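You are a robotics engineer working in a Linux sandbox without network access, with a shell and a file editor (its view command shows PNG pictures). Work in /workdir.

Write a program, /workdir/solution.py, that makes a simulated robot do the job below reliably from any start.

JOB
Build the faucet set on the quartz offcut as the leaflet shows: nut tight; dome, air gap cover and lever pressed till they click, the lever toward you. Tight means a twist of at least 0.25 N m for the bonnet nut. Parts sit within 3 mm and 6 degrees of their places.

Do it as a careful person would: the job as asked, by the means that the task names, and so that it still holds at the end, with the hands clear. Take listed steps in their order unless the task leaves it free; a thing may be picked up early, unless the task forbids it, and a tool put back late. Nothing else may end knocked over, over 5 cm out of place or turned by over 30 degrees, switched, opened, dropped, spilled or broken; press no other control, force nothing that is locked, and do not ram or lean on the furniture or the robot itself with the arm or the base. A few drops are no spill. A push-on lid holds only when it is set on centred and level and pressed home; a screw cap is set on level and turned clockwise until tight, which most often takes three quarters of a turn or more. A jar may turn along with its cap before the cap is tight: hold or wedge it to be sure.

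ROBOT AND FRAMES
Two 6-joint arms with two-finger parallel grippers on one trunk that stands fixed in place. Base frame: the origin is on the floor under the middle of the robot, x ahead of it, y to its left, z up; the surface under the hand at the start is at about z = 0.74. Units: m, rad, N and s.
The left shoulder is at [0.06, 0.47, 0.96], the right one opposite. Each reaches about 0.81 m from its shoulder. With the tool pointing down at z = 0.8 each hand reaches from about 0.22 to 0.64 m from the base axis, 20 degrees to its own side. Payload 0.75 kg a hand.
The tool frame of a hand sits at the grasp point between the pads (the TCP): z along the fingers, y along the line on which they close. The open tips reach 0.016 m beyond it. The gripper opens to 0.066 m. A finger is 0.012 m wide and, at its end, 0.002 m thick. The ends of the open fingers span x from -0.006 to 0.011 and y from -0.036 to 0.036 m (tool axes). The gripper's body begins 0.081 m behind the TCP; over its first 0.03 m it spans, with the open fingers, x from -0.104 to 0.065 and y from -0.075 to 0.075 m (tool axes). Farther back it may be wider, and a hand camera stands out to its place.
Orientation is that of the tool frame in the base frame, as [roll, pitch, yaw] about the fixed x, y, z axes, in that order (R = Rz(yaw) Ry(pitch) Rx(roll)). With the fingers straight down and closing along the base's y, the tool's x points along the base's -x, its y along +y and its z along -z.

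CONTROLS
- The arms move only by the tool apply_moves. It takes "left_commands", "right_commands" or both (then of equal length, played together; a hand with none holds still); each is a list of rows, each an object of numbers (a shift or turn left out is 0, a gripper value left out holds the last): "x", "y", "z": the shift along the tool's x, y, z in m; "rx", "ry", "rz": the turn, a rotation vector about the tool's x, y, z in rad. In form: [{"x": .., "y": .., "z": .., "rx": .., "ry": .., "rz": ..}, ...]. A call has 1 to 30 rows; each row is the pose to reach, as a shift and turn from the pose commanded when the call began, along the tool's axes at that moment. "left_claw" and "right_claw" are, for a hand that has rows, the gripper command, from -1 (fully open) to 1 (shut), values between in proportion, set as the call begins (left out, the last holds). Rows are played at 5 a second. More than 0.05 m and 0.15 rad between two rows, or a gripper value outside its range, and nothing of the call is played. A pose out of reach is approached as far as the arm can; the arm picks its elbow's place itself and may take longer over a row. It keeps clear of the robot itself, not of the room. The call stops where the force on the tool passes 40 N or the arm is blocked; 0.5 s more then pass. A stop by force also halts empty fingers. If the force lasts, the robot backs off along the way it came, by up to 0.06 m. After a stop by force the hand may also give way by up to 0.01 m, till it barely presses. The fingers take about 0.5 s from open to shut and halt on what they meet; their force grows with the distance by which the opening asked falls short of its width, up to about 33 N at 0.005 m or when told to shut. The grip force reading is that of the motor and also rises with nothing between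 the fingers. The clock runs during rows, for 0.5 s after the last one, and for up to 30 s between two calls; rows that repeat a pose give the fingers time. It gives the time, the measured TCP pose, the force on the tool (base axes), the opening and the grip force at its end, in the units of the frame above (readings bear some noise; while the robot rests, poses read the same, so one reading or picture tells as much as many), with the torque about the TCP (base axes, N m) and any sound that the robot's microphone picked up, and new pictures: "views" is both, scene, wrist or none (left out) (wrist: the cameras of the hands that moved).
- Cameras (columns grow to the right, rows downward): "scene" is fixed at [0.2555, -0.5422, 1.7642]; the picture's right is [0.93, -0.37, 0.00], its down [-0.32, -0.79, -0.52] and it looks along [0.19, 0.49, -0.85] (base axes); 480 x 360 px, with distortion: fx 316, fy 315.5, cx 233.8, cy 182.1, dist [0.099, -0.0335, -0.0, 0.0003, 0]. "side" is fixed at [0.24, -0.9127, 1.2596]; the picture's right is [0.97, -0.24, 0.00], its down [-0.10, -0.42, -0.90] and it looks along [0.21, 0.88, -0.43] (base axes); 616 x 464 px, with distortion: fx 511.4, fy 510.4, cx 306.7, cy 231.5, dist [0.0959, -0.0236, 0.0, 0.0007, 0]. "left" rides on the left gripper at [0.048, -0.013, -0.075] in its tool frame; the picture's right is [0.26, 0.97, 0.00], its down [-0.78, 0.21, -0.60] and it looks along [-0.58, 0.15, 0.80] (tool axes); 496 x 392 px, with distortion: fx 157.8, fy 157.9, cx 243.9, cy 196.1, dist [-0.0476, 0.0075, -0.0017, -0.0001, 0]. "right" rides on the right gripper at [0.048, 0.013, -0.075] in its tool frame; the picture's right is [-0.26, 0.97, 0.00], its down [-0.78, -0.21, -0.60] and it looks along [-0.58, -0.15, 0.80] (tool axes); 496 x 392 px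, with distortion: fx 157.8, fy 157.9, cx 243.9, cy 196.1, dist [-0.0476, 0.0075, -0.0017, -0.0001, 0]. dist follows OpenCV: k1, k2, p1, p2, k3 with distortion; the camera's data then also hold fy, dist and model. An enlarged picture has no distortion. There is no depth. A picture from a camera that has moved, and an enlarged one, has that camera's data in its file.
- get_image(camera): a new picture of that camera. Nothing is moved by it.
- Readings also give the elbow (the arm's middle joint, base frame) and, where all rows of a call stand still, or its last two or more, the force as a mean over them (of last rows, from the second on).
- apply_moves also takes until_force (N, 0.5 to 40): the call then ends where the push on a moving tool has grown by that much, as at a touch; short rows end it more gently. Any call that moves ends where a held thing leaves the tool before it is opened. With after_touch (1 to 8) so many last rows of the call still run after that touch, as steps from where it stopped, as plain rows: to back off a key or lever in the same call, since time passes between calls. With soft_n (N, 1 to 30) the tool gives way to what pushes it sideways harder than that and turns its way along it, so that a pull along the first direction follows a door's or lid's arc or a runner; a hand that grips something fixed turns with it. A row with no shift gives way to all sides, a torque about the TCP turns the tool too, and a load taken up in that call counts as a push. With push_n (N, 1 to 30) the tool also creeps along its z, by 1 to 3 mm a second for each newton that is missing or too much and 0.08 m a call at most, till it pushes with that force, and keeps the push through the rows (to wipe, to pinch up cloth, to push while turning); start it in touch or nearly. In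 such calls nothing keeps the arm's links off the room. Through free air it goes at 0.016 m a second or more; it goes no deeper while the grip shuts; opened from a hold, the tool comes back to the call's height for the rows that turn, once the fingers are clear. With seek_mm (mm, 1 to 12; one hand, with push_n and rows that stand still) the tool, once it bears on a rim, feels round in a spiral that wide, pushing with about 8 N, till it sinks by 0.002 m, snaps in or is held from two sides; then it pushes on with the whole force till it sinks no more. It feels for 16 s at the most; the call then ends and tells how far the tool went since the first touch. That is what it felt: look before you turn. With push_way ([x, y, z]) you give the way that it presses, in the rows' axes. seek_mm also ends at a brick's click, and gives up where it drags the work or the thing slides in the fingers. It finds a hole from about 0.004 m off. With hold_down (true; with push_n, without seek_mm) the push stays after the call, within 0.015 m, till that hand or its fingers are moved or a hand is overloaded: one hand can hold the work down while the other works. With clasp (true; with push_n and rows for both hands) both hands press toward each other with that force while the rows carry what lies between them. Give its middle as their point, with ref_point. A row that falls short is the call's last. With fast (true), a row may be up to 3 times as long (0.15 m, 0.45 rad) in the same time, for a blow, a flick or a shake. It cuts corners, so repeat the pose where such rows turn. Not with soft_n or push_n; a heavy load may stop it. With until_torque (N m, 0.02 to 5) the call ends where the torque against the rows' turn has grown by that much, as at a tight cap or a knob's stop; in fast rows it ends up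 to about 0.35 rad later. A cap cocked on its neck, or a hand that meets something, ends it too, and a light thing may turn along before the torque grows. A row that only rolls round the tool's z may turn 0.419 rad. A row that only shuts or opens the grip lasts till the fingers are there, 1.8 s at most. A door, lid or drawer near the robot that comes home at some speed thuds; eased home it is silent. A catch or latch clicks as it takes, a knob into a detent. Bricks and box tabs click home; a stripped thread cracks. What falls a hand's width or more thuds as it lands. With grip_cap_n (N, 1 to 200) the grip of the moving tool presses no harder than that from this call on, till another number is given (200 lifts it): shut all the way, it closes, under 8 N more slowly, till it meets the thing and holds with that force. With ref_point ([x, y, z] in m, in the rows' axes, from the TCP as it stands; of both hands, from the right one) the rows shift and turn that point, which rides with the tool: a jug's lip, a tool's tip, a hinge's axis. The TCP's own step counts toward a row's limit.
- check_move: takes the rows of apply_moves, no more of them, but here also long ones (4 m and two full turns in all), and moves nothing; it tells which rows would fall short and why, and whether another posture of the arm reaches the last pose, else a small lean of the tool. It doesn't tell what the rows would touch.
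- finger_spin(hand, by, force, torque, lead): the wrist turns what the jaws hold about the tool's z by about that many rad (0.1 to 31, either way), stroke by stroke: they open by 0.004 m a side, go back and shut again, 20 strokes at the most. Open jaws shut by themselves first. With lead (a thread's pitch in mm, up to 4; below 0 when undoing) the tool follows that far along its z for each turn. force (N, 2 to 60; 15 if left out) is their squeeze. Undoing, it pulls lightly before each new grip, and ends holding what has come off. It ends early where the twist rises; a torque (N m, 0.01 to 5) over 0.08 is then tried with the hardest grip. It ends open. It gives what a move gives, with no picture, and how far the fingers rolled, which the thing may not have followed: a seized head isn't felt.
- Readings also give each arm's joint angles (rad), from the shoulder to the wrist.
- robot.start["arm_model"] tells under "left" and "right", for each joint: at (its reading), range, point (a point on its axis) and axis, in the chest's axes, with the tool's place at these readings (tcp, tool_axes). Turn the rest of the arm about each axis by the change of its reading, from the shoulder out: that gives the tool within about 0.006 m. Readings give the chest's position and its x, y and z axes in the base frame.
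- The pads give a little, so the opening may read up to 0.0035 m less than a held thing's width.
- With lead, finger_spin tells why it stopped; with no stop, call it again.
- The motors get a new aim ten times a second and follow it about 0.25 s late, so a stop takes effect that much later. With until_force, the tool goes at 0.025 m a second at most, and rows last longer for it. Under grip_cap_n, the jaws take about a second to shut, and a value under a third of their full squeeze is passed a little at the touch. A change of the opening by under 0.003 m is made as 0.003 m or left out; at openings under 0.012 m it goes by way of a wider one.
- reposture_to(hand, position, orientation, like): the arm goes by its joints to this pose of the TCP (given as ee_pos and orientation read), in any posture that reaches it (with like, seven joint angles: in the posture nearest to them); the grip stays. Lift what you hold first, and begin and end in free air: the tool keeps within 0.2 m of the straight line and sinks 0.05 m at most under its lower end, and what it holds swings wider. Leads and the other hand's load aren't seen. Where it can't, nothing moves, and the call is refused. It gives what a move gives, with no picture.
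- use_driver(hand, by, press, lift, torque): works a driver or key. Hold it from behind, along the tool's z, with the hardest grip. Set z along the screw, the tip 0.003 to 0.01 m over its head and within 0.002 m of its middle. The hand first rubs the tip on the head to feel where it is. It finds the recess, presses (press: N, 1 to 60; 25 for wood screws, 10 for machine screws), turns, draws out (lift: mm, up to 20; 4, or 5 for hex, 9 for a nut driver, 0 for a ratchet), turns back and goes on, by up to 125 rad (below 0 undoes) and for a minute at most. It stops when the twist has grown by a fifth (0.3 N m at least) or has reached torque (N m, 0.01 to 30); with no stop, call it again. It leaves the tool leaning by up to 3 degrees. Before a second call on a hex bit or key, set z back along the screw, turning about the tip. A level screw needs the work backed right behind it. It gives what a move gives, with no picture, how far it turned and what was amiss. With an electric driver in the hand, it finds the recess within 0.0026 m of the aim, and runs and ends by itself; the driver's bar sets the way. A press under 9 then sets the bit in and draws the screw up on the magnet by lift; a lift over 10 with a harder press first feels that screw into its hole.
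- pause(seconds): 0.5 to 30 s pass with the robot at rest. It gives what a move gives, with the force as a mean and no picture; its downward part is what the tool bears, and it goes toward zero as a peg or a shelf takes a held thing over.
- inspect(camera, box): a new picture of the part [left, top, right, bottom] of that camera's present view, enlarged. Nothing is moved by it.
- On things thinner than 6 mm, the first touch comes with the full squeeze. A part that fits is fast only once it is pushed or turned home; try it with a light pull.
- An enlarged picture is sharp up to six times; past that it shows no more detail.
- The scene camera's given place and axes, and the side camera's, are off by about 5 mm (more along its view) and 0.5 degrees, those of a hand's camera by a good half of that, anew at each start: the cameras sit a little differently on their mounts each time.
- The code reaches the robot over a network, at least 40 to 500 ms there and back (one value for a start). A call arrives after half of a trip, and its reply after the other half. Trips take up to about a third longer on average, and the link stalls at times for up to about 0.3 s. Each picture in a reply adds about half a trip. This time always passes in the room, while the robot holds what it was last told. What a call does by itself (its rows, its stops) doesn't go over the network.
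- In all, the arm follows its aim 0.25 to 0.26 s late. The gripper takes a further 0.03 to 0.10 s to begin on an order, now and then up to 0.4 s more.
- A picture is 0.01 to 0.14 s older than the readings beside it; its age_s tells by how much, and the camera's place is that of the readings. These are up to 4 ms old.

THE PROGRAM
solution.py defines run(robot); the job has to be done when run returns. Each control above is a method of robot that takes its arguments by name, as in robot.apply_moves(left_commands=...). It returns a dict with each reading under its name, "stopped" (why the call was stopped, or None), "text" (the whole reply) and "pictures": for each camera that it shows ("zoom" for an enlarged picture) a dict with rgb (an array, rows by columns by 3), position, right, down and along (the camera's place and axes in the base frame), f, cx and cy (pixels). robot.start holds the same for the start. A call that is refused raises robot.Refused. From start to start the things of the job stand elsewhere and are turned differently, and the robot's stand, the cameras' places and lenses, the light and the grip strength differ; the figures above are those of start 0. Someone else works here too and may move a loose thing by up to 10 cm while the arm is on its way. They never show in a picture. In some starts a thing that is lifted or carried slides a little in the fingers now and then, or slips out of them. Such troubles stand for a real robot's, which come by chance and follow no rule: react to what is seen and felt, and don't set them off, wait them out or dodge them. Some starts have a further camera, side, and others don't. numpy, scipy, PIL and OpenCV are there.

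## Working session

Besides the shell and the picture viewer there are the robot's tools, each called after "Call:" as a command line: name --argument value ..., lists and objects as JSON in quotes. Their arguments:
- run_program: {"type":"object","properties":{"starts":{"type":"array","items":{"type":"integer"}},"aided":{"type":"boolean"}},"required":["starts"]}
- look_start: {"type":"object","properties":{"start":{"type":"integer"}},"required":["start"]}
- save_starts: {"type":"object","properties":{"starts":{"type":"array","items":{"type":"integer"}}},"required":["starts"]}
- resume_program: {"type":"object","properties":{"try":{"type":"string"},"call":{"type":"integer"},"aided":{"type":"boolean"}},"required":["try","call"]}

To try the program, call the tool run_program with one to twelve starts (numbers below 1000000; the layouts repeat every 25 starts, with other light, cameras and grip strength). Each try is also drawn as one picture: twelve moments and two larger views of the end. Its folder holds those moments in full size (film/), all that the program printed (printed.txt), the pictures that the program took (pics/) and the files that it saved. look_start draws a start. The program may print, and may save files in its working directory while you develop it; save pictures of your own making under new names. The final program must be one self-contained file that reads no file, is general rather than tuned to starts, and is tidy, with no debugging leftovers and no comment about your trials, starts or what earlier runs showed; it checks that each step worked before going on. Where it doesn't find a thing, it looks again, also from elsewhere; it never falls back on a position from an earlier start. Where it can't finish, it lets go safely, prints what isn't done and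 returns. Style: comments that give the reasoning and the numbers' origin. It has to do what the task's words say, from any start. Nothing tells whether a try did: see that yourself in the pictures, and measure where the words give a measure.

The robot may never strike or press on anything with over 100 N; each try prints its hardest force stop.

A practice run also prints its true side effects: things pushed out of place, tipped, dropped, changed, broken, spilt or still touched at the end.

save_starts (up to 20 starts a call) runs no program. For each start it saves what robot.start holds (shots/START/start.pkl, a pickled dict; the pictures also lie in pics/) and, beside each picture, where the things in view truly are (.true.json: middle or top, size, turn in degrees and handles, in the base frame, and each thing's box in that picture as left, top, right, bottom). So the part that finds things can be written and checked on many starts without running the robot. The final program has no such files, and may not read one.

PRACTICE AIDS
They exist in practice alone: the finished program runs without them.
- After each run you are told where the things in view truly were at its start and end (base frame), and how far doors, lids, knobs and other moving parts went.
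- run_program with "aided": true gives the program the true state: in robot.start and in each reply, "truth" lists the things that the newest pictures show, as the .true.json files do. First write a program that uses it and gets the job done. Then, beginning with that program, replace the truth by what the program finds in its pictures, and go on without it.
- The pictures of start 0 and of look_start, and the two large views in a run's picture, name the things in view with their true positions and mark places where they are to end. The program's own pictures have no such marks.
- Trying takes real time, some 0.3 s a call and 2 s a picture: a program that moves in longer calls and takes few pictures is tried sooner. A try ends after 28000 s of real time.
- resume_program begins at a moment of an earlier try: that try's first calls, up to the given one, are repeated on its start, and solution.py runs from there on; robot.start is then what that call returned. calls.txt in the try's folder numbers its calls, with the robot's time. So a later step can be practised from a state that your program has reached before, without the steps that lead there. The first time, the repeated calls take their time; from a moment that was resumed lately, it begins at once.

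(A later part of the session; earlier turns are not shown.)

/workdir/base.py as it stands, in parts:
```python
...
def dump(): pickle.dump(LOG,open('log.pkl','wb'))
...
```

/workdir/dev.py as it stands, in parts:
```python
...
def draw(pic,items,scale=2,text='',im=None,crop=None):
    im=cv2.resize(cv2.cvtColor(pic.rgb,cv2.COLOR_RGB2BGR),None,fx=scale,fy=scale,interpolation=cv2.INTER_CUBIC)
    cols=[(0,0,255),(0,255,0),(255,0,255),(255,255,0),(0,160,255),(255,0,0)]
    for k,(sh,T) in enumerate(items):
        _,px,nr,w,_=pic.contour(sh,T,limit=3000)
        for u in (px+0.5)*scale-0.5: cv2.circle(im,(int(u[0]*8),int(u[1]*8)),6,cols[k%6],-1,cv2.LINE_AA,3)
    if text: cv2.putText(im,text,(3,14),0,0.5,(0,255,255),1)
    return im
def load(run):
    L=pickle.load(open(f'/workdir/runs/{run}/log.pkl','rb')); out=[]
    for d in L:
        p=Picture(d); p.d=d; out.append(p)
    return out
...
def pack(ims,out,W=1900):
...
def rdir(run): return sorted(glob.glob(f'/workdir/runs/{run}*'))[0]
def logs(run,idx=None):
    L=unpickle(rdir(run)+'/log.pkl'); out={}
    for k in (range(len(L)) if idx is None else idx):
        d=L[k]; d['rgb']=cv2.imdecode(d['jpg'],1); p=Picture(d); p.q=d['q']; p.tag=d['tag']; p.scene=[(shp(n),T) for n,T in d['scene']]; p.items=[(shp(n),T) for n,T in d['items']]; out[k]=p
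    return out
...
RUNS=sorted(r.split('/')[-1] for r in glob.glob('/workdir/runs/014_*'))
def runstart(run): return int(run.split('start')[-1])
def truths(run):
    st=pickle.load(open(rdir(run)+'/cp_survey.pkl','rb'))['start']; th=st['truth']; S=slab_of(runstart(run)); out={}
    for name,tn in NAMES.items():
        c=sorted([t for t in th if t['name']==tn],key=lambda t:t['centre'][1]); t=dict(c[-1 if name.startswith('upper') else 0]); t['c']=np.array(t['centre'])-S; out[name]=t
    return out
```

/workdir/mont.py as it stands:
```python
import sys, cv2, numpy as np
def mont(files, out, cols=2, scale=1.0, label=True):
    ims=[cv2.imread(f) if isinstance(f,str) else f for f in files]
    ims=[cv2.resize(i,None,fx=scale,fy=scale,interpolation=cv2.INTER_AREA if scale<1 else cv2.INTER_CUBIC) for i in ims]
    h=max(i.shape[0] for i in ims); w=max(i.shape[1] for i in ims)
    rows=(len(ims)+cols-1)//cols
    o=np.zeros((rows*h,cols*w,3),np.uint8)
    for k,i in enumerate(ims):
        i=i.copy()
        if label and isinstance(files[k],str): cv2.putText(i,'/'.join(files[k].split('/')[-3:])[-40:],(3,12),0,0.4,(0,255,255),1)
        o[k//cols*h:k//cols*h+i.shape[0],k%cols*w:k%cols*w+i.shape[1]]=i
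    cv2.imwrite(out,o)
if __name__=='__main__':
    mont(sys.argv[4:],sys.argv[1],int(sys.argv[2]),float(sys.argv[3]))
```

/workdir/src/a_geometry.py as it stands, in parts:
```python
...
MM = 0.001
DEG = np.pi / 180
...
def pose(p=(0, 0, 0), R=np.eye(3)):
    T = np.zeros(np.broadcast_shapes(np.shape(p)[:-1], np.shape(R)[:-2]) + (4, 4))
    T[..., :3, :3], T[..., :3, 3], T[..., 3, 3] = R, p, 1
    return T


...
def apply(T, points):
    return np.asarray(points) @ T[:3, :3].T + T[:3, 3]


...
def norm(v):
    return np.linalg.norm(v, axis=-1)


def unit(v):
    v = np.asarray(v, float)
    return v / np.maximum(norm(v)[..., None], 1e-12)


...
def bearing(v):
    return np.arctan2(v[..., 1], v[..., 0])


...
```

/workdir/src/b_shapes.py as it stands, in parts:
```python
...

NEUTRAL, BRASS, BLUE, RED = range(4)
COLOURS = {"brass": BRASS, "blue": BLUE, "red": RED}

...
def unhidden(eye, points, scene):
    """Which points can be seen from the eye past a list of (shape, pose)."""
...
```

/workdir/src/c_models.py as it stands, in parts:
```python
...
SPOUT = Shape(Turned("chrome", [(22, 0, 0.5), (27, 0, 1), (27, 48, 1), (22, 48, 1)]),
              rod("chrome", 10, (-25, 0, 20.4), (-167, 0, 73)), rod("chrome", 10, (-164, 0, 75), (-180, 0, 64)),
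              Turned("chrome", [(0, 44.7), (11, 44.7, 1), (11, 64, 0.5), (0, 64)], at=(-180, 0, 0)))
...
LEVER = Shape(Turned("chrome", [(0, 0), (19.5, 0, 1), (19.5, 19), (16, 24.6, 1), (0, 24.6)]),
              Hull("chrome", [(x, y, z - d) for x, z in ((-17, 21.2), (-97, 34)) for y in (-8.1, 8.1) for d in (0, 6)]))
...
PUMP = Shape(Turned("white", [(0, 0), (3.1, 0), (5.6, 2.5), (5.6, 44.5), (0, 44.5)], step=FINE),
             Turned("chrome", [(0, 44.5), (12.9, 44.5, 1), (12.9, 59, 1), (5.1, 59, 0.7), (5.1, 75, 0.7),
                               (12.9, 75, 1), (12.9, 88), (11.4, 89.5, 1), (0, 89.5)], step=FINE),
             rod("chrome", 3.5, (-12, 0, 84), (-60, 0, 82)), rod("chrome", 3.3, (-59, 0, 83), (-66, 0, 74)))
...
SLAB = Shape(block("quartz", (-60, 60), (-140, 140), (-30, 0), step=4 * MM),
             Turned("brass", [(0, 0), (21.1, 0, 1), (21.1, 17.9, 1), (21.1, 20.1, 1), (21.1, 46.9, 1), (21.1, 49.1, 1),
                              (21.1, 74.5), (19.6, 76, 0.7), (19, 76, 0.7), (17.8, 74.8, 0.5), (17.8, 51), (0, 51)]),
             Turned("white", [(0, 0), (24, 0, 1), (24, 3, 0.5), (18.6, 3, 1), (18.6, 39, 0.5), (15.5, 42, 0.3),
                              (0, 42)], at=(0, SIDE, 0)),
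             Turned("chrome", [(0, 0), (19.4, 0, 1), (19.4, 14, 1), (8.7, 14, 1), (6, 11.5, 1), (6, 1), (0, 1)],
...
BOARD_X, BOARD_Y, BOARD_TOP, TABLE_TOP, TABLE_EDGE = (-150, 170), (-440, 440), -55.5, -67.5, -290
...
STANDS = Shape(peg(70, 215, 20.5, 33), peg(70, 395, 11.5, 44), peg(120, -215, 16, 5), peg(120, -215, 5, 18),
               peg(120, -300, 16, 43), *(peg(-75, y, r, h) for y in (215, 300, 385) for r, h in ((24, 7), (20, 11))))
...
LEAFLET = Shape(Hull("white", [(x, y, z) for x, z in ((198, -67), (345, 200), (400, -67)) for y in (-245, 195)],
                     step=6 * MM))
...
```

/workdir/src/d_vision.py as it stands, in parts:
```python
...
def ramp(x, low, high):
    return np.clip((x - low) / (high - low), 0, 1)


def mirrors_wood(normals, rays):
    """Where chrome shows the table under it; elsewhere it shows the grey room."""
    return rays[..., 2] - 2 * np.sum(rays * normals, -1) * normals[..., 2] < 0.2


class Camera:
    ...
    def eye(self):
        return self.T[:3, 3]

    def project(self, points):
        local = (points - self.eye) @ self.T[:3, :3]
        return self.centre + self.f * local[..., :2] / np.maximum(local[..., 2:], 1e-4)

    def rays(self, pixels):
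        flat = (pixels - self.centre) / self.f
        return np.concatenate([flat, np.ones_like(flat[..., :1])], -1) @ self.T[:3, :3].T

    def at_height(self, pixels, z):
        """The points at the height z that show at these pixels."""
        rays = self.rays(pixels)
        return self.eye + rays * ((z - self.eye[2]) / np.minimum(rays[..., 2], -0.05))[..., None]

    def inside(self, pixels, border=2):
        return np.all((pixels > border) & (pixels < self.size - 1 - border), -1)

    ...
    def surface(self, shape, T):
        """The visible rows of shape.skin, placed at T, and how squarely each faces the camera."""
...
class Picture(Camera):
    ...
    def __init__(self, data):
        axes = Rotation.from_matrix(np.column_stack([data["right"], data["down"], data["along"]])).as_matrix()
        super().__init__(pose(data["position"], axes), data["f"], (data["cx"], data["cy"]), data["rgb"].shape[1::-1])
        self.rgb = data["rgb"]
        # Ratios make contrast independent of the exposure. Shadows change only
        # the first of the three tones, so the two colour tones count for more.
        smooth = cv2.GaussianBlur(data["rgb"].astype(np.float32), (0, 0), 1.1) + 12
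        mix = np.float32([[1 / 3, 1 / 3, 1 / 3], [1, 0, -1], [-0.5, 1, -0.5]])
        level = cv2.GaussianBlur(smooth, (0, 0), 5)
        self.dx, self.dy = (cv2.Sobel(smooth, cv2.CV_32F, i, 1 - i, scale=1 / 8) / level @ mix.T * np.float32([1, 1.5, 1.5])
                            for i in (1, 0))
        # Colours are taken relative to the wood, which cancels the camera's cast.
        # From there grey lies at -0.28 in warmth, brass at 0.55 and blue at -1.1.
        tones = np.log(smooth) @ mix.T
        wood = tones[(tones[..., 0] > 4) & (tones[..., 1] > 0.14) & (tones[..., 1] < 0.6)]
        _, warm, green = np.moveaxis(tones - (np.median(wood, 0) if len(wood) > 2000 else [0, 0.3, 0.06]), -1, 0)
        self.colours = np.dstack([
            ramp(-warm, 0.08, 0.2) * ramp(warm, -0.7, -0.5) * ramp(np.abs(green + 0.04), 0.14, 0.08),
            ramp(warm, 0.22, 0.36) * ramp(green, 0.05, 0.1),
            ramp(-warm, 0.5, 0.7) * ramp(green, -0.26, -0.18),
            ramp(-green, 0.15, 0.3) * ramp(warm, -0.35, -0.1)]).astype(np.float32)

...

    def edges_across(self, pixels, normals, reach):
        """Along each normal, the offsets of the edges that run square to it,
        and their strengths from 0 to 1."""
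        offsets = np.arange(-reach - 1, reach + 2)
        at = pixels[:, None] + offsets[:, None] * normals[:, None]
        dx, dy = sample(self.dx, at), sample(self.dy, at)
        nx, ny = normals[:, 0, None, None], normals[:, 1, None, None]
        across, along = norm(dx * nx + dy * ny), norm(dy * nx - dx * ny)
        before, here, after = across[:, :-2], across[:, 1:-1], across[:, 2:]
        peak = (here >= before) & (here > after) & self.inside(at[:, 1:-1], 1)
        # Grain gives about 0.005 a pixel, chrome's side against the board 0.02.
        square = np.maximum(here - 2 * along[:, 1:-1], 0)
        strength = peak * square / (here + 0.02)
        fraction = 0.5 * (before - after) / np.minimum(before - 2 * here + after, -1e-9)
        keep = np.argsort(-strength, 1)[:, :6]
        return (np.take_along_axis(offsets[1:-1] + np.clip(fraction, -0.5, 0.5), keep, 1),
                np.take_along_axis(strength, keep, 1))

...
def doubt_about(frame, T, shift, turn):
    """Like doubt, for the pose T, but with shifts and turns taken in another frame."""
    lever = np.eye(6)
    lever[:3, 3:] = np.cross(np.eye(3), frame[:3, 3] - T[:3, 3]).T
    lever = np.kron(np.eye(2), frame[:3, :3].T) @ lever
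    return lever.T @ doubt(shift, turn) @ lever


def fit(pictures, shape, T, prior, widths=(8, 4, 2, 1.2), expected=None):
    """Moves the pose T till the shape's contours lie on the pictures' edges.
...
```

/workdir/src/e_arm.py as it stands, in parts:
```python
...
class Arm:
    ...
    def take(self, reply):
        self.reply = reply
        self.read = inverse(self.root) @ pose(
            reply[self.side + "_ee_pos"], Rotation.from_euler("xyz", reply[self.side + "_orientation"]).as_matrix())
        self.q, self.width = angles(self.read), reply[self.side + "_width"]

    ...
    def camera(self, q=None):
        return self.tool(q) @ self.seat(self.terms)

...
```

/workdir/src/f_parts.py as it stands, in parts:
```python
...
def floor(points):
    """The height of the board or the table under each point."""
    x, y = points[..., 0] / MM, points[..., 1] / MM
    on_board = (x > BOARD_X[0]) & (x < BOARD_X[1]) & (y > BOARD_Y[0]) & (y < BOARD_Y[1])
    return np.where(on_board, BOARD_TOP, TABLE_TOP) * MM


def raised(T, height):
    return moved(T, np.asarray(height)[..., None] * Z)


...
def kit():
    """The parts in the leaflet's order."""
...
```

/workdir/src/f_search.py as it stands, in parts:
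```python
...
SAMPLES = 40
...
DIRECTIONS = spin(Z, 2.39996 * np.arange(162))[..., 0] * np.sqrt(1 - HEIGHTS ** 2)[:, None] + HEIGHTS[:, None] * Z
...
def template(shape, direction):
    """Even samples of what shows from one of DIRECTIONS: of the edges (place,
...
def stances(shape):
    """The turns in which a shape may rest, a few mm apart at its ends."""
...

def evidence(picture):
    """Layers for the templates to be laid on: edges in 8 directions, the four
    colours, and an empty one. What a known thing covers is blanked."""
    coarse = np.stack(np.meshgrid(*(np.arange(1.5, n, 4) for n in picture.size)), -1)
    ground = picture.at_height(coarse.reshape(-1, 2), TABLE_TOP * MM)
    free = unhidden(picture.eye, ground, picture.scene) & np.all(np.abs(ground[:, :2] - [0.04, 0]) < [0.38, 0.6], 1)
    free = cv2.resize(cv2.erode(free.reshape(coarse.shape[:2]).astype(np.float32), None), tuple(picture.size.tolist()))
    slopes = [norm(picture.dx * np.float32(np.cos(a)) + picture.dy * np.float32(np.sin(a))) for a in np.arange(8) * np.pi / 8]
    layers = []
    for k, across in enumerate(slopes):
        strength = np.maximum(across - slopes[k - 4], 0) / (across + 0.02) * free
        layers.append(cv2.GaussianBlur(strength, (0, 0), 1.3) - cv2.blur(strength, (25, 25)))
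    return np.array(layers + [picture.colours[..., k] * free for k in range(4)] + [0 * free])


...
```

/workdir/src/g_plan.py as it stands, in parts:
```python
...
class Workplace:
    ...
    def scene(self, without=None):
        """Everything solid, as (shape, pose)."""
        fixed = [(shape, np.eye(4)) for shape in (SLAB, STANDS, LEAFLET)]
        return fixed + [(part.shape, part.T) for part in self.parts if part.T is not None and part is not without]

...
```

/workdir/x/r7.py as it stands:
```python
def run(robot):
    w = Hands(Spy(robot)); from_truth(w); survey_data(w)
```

View /workdir/v/a.png

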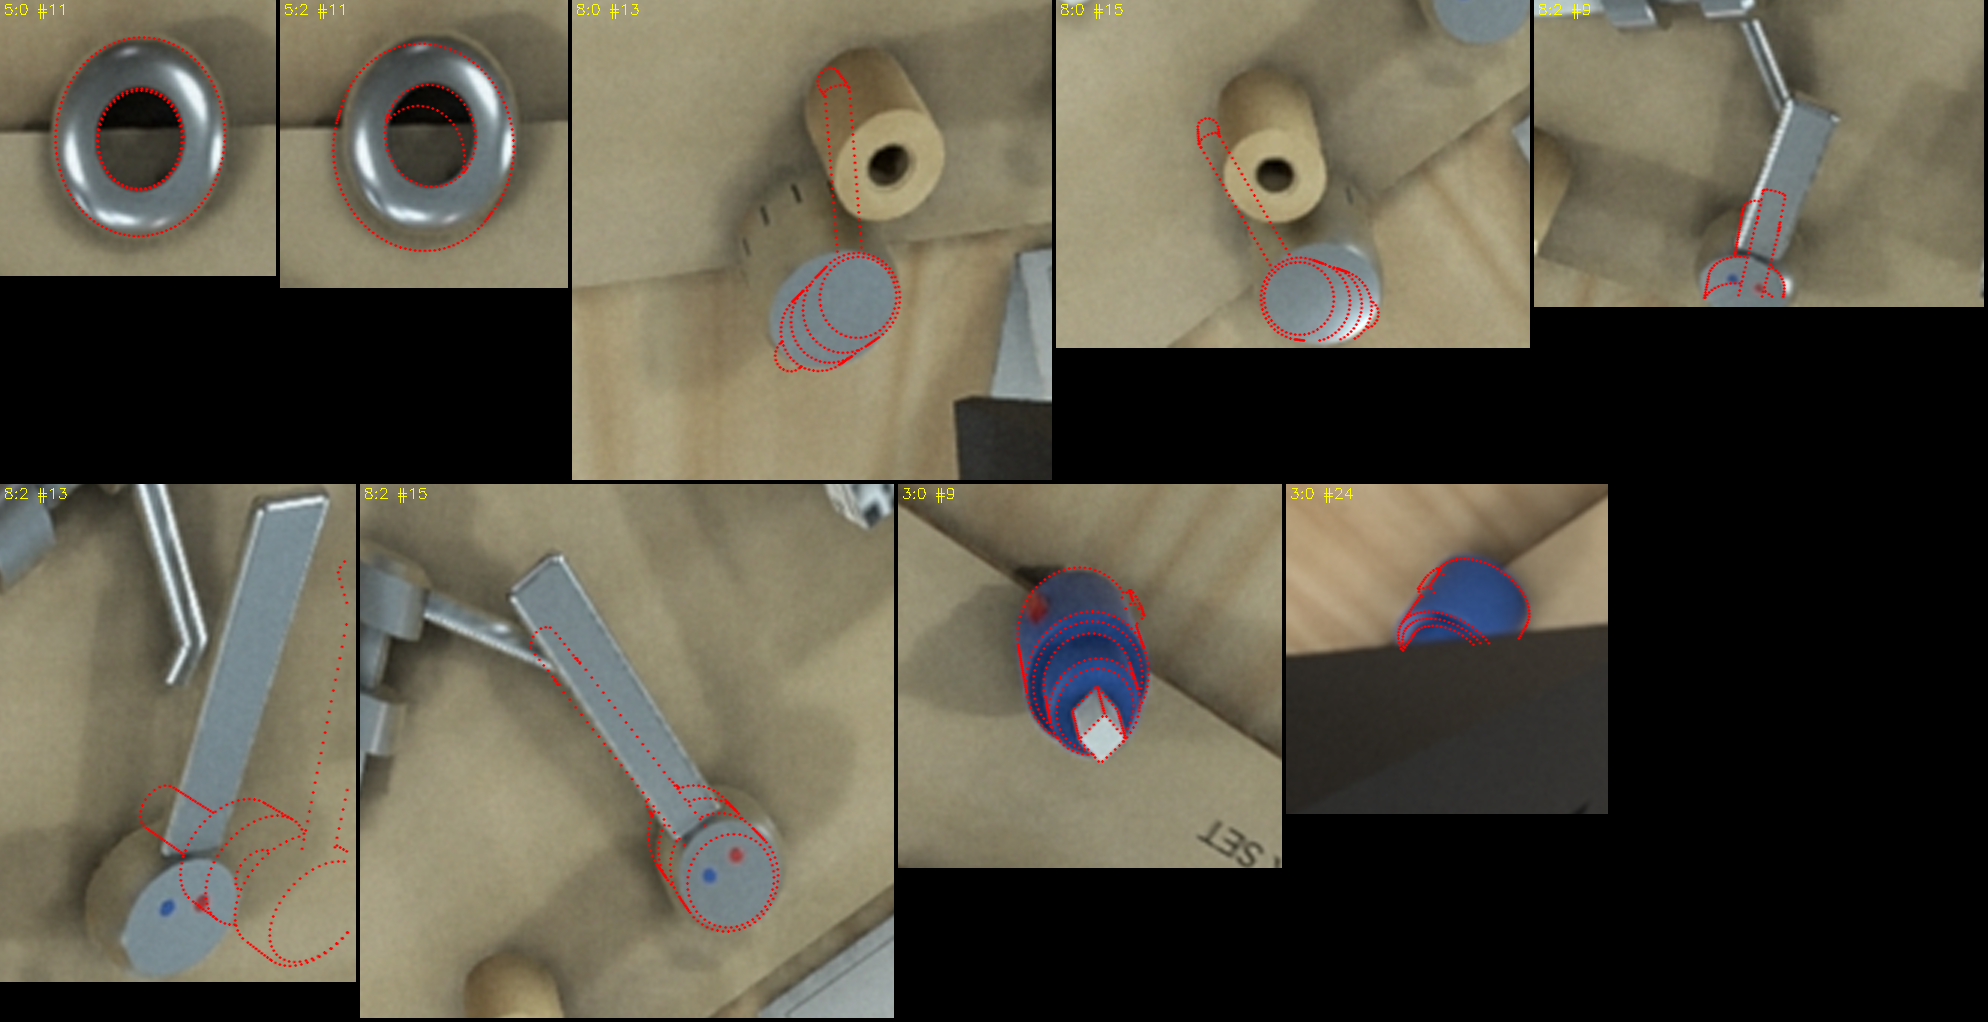

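```bash
cd /workdir; python - <<'E'
s=open('src/b_shapes.py').read()
s=s.replace('''NEUTRAL, BRASS, BLUE, RED = range(4)
COLOURS = {"brass": BRASS, "blue": BLUE, "red": RED}''','''GREY, WHITE, BRASS, BLUE, RED = range(5)
COLOURS = {"white": WHITE, "brass": BRASS, "blue": BLUE, "red": RED}''').replace('NEUTRAL','GREY')
open('src/b_shapes.py','w').write(s)
s=open('src/d_vision.py').read()
a=s.index('        _, warm, green = '); b=s.index('    def edges_across')
s=s[:a]+'''        light, warm, green = np.moveaxis(tones - np.float32(np.median(wood, 0) if len(wood) > 2000 else [0, 0.3, 0.06]), -1, 0)
        grey = ramp(-warm, 0.08, 0.2) * ramp(warm, -0.7, -0.5) * ramp(np.abs(green + 0.04), 0.14, 0.08)
        # White plastic is brighter than the wood beside it, in the same shade; chrome only where it glints.
        wooden = ramp(np.abs(warm), 0.15, 0.08) + 1e-3
        white = grey * ramp(light - cv2.blur(light * wooden, (31, 31)) / cv2.blur(wooden, (31, 31)), 0, 0.15)
        self.colours = np.array([grey - 0.3 * white, 0.4 * grey + 0.6 * white,
                                 ramp(warm, 0.22, 0.36) * ramp(green, 0.05, 0.1),
                                 ramp(-warm, 0.5, 0.7) * ramp(green, -0.26, -0.18),
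                                 ramp(-green, 0.15, 0.3) * ramp(warm, -0.35, -0.1)], np.float16)
        self.free = np.ones(light.shape, bool)

    def claim(self, scene):
        """Sets aside the pixels that known things cover, so that nothing else is seen in them."""
        coarse = np.stack(np.meshgrid(*(np.arange(0.5, n, 2) for n in self.size)), -1)
        free = unhidden(self.eye, self.eye + 2 * self.rays(coarse.reshape(-1, 2)), scene).reshape(coarse.shape[:2])
        self.free &= cv2.resize(cv2.erode(free.astype(np.uint8), None), tuple(self.size.tolist())) > 0
        self.colours *= self.free

    def colouring(self, shape, T):
        """The visible area of each colour (in skin samples), and how much of it shows that colour."""
        rows, skin, facing = self.surface(shape, T)
        facing[shape.chrome[rows] & mirrors_wood(skin[:, 3:], unit(skin[:, :3] - self.eye))] = 0
        u, v = self.project(skin[:, :3]).round().astype(int).T
        found = self.colours[shape.colours[rows], v, u]
        return np.array([np.bincount(shape.colours[rows], weights, 5) for weights in (facing, facing * found)], float)

'''+s[b:]
open('src/d_vision.py','w').write(s)
s=open('src/f_search.py').read()
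a=s.index('def evidence')
s=s[:a]+'''def dropped(shape, T):
    """T raised or lowered till the shape just touches the board or the table."""
    points = apply(T, shape.hull)
    return raised(T, (floor(points) - points[:, 2]).max())


def scan(picture, shapes, tile=48, margin=400):
    """Likely poses of the shapes in one picture: (score, shape, pose, picture, pixel)."""
    # Layers for the templates to be laid on: edges in 8 directions, the colours, and an empty one.
    slopes = [norm(picture.dx * np.float32(np.cos(a)) + picture.dy * np.float32(np.sin(a))) for a in np.arange(8) * np.pi / 8]
    strengths = [np.maximum(across - slopes[k - 4], 0) / (across + 0.02) * picture.free for k, across in enumerate(slopes)]
    layers = [cv2.GaussianBlur(s, (0, 0), 1.3) - cv2.blur(s, (25, 25)) for s in strengths] + list(picture.colours)
    layers = np.pad(np.array(layers, np.float16), ((0, 1), (margin, margin), (margin, margin)))
    strides = np.array([1, layers.shape[2], layers[0].size])
    stride = int(np.clip(2.6 * MM * picture.f / (picture.eye[2] - BOARD_TOP * MM), 2, 6))
    found = []
    for shape in shapes:
        R, lowest = stances(shape)
        colour, each = np.bincount(shape.colours).argmax(), np.arange(len(R))
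        spots = np.argwhere(picture.colours[colour, ::stride, ::stride].T > 0.6) * stride
        spots = spots[np.all(np.abs(picture.at_height(spots, BOARD_TOP * MM)[:, :2] - [0.02, 0]) < [0.36, 0.62], 1)]
        for corner in np.unique(spots // tile, axis=0):
            # Within a tile the view changes too little to matter.
            pixels = spots[np.all(spots // tile == corner, 1)]
            if len(pixels) < 4:
                continue
            middle = pixels.mean(0)
            ray = unit(picture.rays(middle))
            table = np.array([template(shape, k) for k in (-ray @ R @ DIRECTIONS.T).argmax(1)])
            edges, along, skin, normals = (table[..., k:k + 3] @ R.swapaxes(1, 2) for k in (0, 3, 6, 9))
            shown = ~((table[..., 13] > 0) & mirrors_wood(normals, ray))
            # The sample that is laid on the pixel: one of the right colour that faces the camera.
            anchors = skin[each, (shown * (table[..., 12] == colour) * (1 - normals @ ray + normals[..., 2])).argmax(1)]
            heights = anchors[:, 2] - lowest + floor(picture.at_height(middle, -0.04))
            origins = (picture.at_height(middle, heights) - anchors)[:, None]
            at = picture.project(origins + edges)
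            turn = bearing(picture.project(origins + edges + 1e-3 * along) - at) / np.pi * 8 + 4
            layer = np.hstack([turn.round() % 8, np.where(shown, 8 + table[..., 12], 13)])
            at = np.clip(np.hstack([at, picture.project(origins + skin)]) - middle, -margin, margin - 1)
            index = (np.dstack([at.round(), layer]) @ strides).astype(np.int32)
            values = layers.take(index[..., None] + ((pixels + margin) @ strides[:2]).astype(np.int32)).astype(np.float32)
            scores = 2.5 * values[:, :SAMPLES].mean(1) + values[:, SAMPLES:].sum(1) / (shown.sum(1)[:, None] + 3)
            for k in np.argsort(-scores.max(1))[:4]:
                pixel = pixels[scores[k].argmax()]
                T = dropped(shape, pose(picture.at_height(pixel, heights[k]) - anchors[k], R[k]))
                T = pose(picture.at_height(pixel, T[2, 3] + anchors[k, 2]) - anchors[k], R[k])
                found.append((scores[k].max(), shape, T, picture, pixel))
    return found


def likeness(pictures, shape, T):
    """How well pictures bear out a pose: edges and colours count for 1 each.
    A mere corner of a part in view isn't believed."""
    total = weights = 0
    for picture in pictures:
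        support, count = picture.support(shape, T)
        area, agreed = picture.colouring(shape, T).sum(1)
        total, weights = total + count * (support + agreed / (area + 1e-6)), weights + count
    return total / (weights + 20)


def alike(shape, A, B):
    """Whether two poses are about the same."""
    axes = [0, 2] if shape in (SPOUT, LEVER, PUMP) else [2]
    return norm(apply(A, shape.middle) - apply(B, shape.middle)) < 12 * MM and norm((A - B)[:3, axes].T).max() < 0.3


def recognise(pictures, shapes):
    """Yields (shape, pose, likeness) for those of the shapes that are found,
    the plainest first; each claims its pixels from the rest."""
    shapes, tried, fitted = list(shapes), [], []
    finds = sorted((find for picture in pictures for find in scan(picture, set(shapes))), key=lambda find: -find[0])
    while shapes:
        for score, shape, T, picture, (u, v) in finds:
            if (score > 0.6 and shape in shapes and picture.free[v, u] and sum(f[0] is shape for f in fitted) < 4
                    and not any(other is shape and alike(shape, T, U) for other, U in tried)):
                middle = pose(apply(T, shape.middle))
                prior = doubt_about(middle, T, [0.01, 0.01, 0.005], [0.15, 0.15, 0.2])
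                views = [p for p in pictures if p.inside(p.project(middle[:3, 3]), -2 * p.f * shape.radius)]
                U, _ = fit(views, shape, fit([picture], shape, T, prior, (4, 2.5, 1.5))[0], prior, (6, 4, 2, 1.2), T)
                tried += [(shape, T), (shape, U)]
                fitted.append([shape, U, views, likeness(views, shape, U)])
        if not fitted or max(f[3] for f in fitted) < 0.8:
            return
        shape, T, views, best = max(fitted, key=lambda f: f[3])
        yield shape, T, best, sorted([f[3] for f in fitted if f[0] is shape and not alike(shape, T, f[1])])[::-1]
        shapes.remove(shape)
        for picture in views:
            picture.claim([(shape, T)])
            picture.scene.append((shape, T))
        for f in fitted:
            if set(f[2]) & set(views):
                f[3] = likeness(f[2], *f[:2]) * (not alike(shape, T, f[1]))
        fitted = [f for f in fitted if f[0] in shapes and f[3] > 0.8]
'''
open('src/f_search.py','w').write(s)
E
cat > t2.py <<'E'
from dev import *
LY={8:-85,1:10}
parts=kit(); N={id(p.shape):p.name for p in parts}
def go(run,which):
    L=logs(run); tr=truths(run)
    pics=[p for p in L.values() if 'survey' in p.tag and p.tag[-1] in which]
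    for p in pics: p.scene+=[(SLAB,np.eye(4)),(LEAFLET,pose([0,LY.get(runstart(run)%25,0)*MM,0]))]; p.claim(p.scene); p.scene.append((STANDS,np.eye(4)))
    t=time.time(); out=[]; res=[]
    for sh,T,q,rest in recognise(pics,[p.shape for p in parts]):
        c=[tr[p.name] for p in parts if p.shape is sh]; c=min(c,key=lambda t:norm(apply(T,sh.middle)-t['c'])); d=norm(apply(T,sh.middle)-c['c'])*1000; dt=np.arccos(T[2,2])/DEG-c['tilt']
        out.append(f"{N[id(sh)].split()[-1][:5]} {q:.2f}/{rest[0] if rest else 0:.2f} d{d:.0f} t{dt:.0f}"+(' !!!' if d>8 or abs(dt)>8 else '')); res.append((sh,T))
    print(run[-3:],f'{time.time()-t:.0f}s',len(out),' | '.join(out),flush=True)
    pickle.dump([(N[id(sh)],T) for sh,T in res],open(rdir(run)+'/found.pkl','wb'))
for r in RUNS:
    if len(sys.argv)<3 or str(runstart(r)) in sys.argv[2:]: go(r,sys.argv[1])
E
export OMP_NUM_THREADS=1; (timeout 550 python t2.py 01 100 101 103 104 106 108 > v/o1.txt 2>&1 &  timeout 550 python t2.py 01 109 110 112 113 116 119 > v/o2.txt 2>&1; wait); cat v/o1.txt v/o2.txt
```

```text
100 45s 10 ring 1.58/1.47 d3 t2 | ring 1.47/0.88 d6 t1 | nut 1.38/0.00 d1 t2 | dome 1.14/0.76 d2 t3 | ring 1.13/0.82 d2 t1 | cover 1.12/0.84 d1 t0 | lever 1.11/1.01 d3 t5 | cartr 1.08/0.00 d2 t0 | pump 1.06/0.96 d3 t-0 | spout 1.06/0.00 d3 t0
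101 39s 10 ring 1.62/1.51 d3 t2 | nut 1.52/0.00 d1 t1 | ring 1.51/1.04 d2 t3 | lever 1.26/1.12 d1 t0 | ring 1.15/0.47 d3 t1 | cartr 1.14/0.00 d5 t1 | spout 1.13/0.80 d3 t1 | pump 1.07/0.62 d2 t3 | dome 1.07/0.00 d1 t-3 | cover 1.04/0.85 d2 t1
103 42s 10 ring 1.63/1.56 d1 t1 | ring 1.56/0.00 d1 t2 | nut 1.37/0.00 d1 t-1 | cartr 1.34/0.52 d2 t1 | ring 1.29/1.15 d3 t1 | cover 1.29/0.91 d2 t1 | lever 1.24/0.95 d3 t2 | dome 1.12/0.00 d2 t3 | spout 1.11/0.00 d4 t-1 | pump 1.06/0.92 d4 t1
104 44s 10 ring 1.62/1.23 d1 t0 | nut 1.46/0.00 d1 t1 | ring 1.42/0.00 d0 t5 | ring 1.32/0.35 d0 t1 | spout 1.27/0.00 d2 t1 | cover 1.25/0.82 d2 t1 | cartr 1.19/0.00 d4 t-1 | dome 1.13/0.00 d2 t6 | lever 1.13/1.05 d2 t2 | pump 1.06/1.06 d53 t3 !!!
106 43s 10 ring 1.58/1.44 d2 t1 | ring 1.44/0.00 d1 t4 | nut 1.30/0.00 d2 t2 | ring 1.28/0.35 d2 t0 | cover 1.17/0.71 d3 t1 | spout 1.17/0.80 d2 t1 | lever 1.14/0.98 d3 t2 | dome 1.10/0.00 d5 t4 | cartr 1.04/0.00 d2 t-4 | pump 1.00/0.88 d5 t-1
108 40s 10 ring 1.66/1.63 d1 t1 | ring 1.63/0.00 d1 t2 | nut 1.33/0.94 d1 t0 | ring 1.31/0.88 d2 t1 | cartr 1.30/0.00 d1 t-0 | pump 1.15/1.02 d3 t2 | spout 1.07/0.58 d3 t0 | dome 1.07/0.83 d1 t5 | lever 1.06/1.02 d2 t1 | cover 1.00/0.82 d1 t0
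109 49s 10 ring 1.65/1.51 d2 t2 | nut 1.55/0.97 d1 t-0 | ring 1.51/0.78 d1 t4 | cartr 1.22/0.68 d3 t0 | ring 1.16/0.00 d2 t3 | lever 1.16/1.10 d2 t2 | pump 1.16/0.57 d3 t3 | dome 1.15/0.95 d1 t3 | cover 1.14/0.86 d0 t0 | spout 1.00/0.60 d4 t0
110 38s 10 ring 1.43/1.31 d1 t1 | nut 1.37/0.00 d2 t-1 | ring 1.32/1.13 d2 t6 | spout 1.18/0.54 d1 t1 | ring 1.18/0.00 d1 t1 | lever 1.12/1.08 d2 t1 | cartr 1.09/0.00 d1 t1 | pump 1.08/0.84 d2 t0 | dome 1.07/1.02 d1 t1 | cover 0.98/0.94 d5 t-7
112 42s 10 ring 1.67/1.64 d1 t1 | ring 1.64/0.00 d0 t2 | nut 1.47/0.00 d0 t-1 | ring 1.32/0.95 d0 t1 | cartr 1.26/0.87 d1 t0 | cover 1.15/0.85 d3 t1 | spout 1.12/0.81 d1 t-1 | lever 1.08/1.06 d2 t-1 | pump 0.95/0.76 d2 t2 | dome 0.94/0.34 d1 t-3
113 42s 9 ring 1.58/1.44 d2 t1 | ring 1.45/0.00 d2 t5 | nut 1.40/0.00 d1 t1 | lever 1.27/1.08 d2 t2 | ring 1.22/0.92 d1 t1 | dome 1.18/0.00 d2 t5 | cartr 1.15/0.00 d2 t0 | spout 1.05/0.28 d3 t0 | pump 0.91/0.81 d3 t-1
116 34s 9 ring 1.57/1.53 d2 t2 | ring 1.53/0.00 d2 t1 | nut 1.44/0.00 d1 t2 | ring 1.28/0.93 d2 t1 | cartr 1.13/0.00 d2 t1 | pump 1.10/0.91 d2 t0 | lever 1.05/1.03 d409 t79 !!! | dome 1.01/0.89 d1 t7 | cover 1.01/0.88 d9 t-11 !!!
119 51s 10 ring 1.64/1.59 d1 t1 | ring 1.59/1.28 d1 t2 | nut 1.38/0.00 d2 t2 | ring 1.36/1.14 d0 t1 | lever 1.26/1.09 d1 t0 | cover 1.22/0.86 d2 t1 | spout 1.18/0.00 d1 t-0 | cartr 1.14/0.00 d3 t1 | dome 1.06/0.00 d2 t-6 | pump 1.05/0.90 d2 t-1
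```

```bash
cd /workdir; cat > fv.py <<'E'
from dev import *
parts=kit(); ims=[]
for a in sys.argv[1:]:
    n,k=a.split(':'); run=[r for r in RUNS if runstart(r)==int(n)][0]; L=logs(run); tr=truths(run); part=parts[int(k)]
    F=[([p for p in parts if p.name==nm][0].shape,T) for nm,T in pickle.load(open(rdir(run)+'/found.pkl','rb'))]; c=tr[part.name]['c']
    F=[f for f in F if norm(apply(f[1],f[0].middle)-c)<0.12]
    for p in L.values():
        u=p.project(c)
        if ('survey' in p.tag or 'close' in p.tag) and p.inside(u,10):
            r=int(p.f*part.shape.radius/norm(p.eye-c)*1.2)+10; s=150/r; im=draw(p,F,s); x,y=(u*s).astype(int); im=im[max(0,y-150):y+150,max(0,x-150):x+150].copy(); cv2.putText(im,a+' '+p.tag[:3],(3,14),0,.5,(0,255,255)); ims.append(im)
pack(ims,'v/a.png',2020)
E
timeout 200 python fv.py 104:9 113:8 116:2 116:8 116:7
```

```text
(no output)
```

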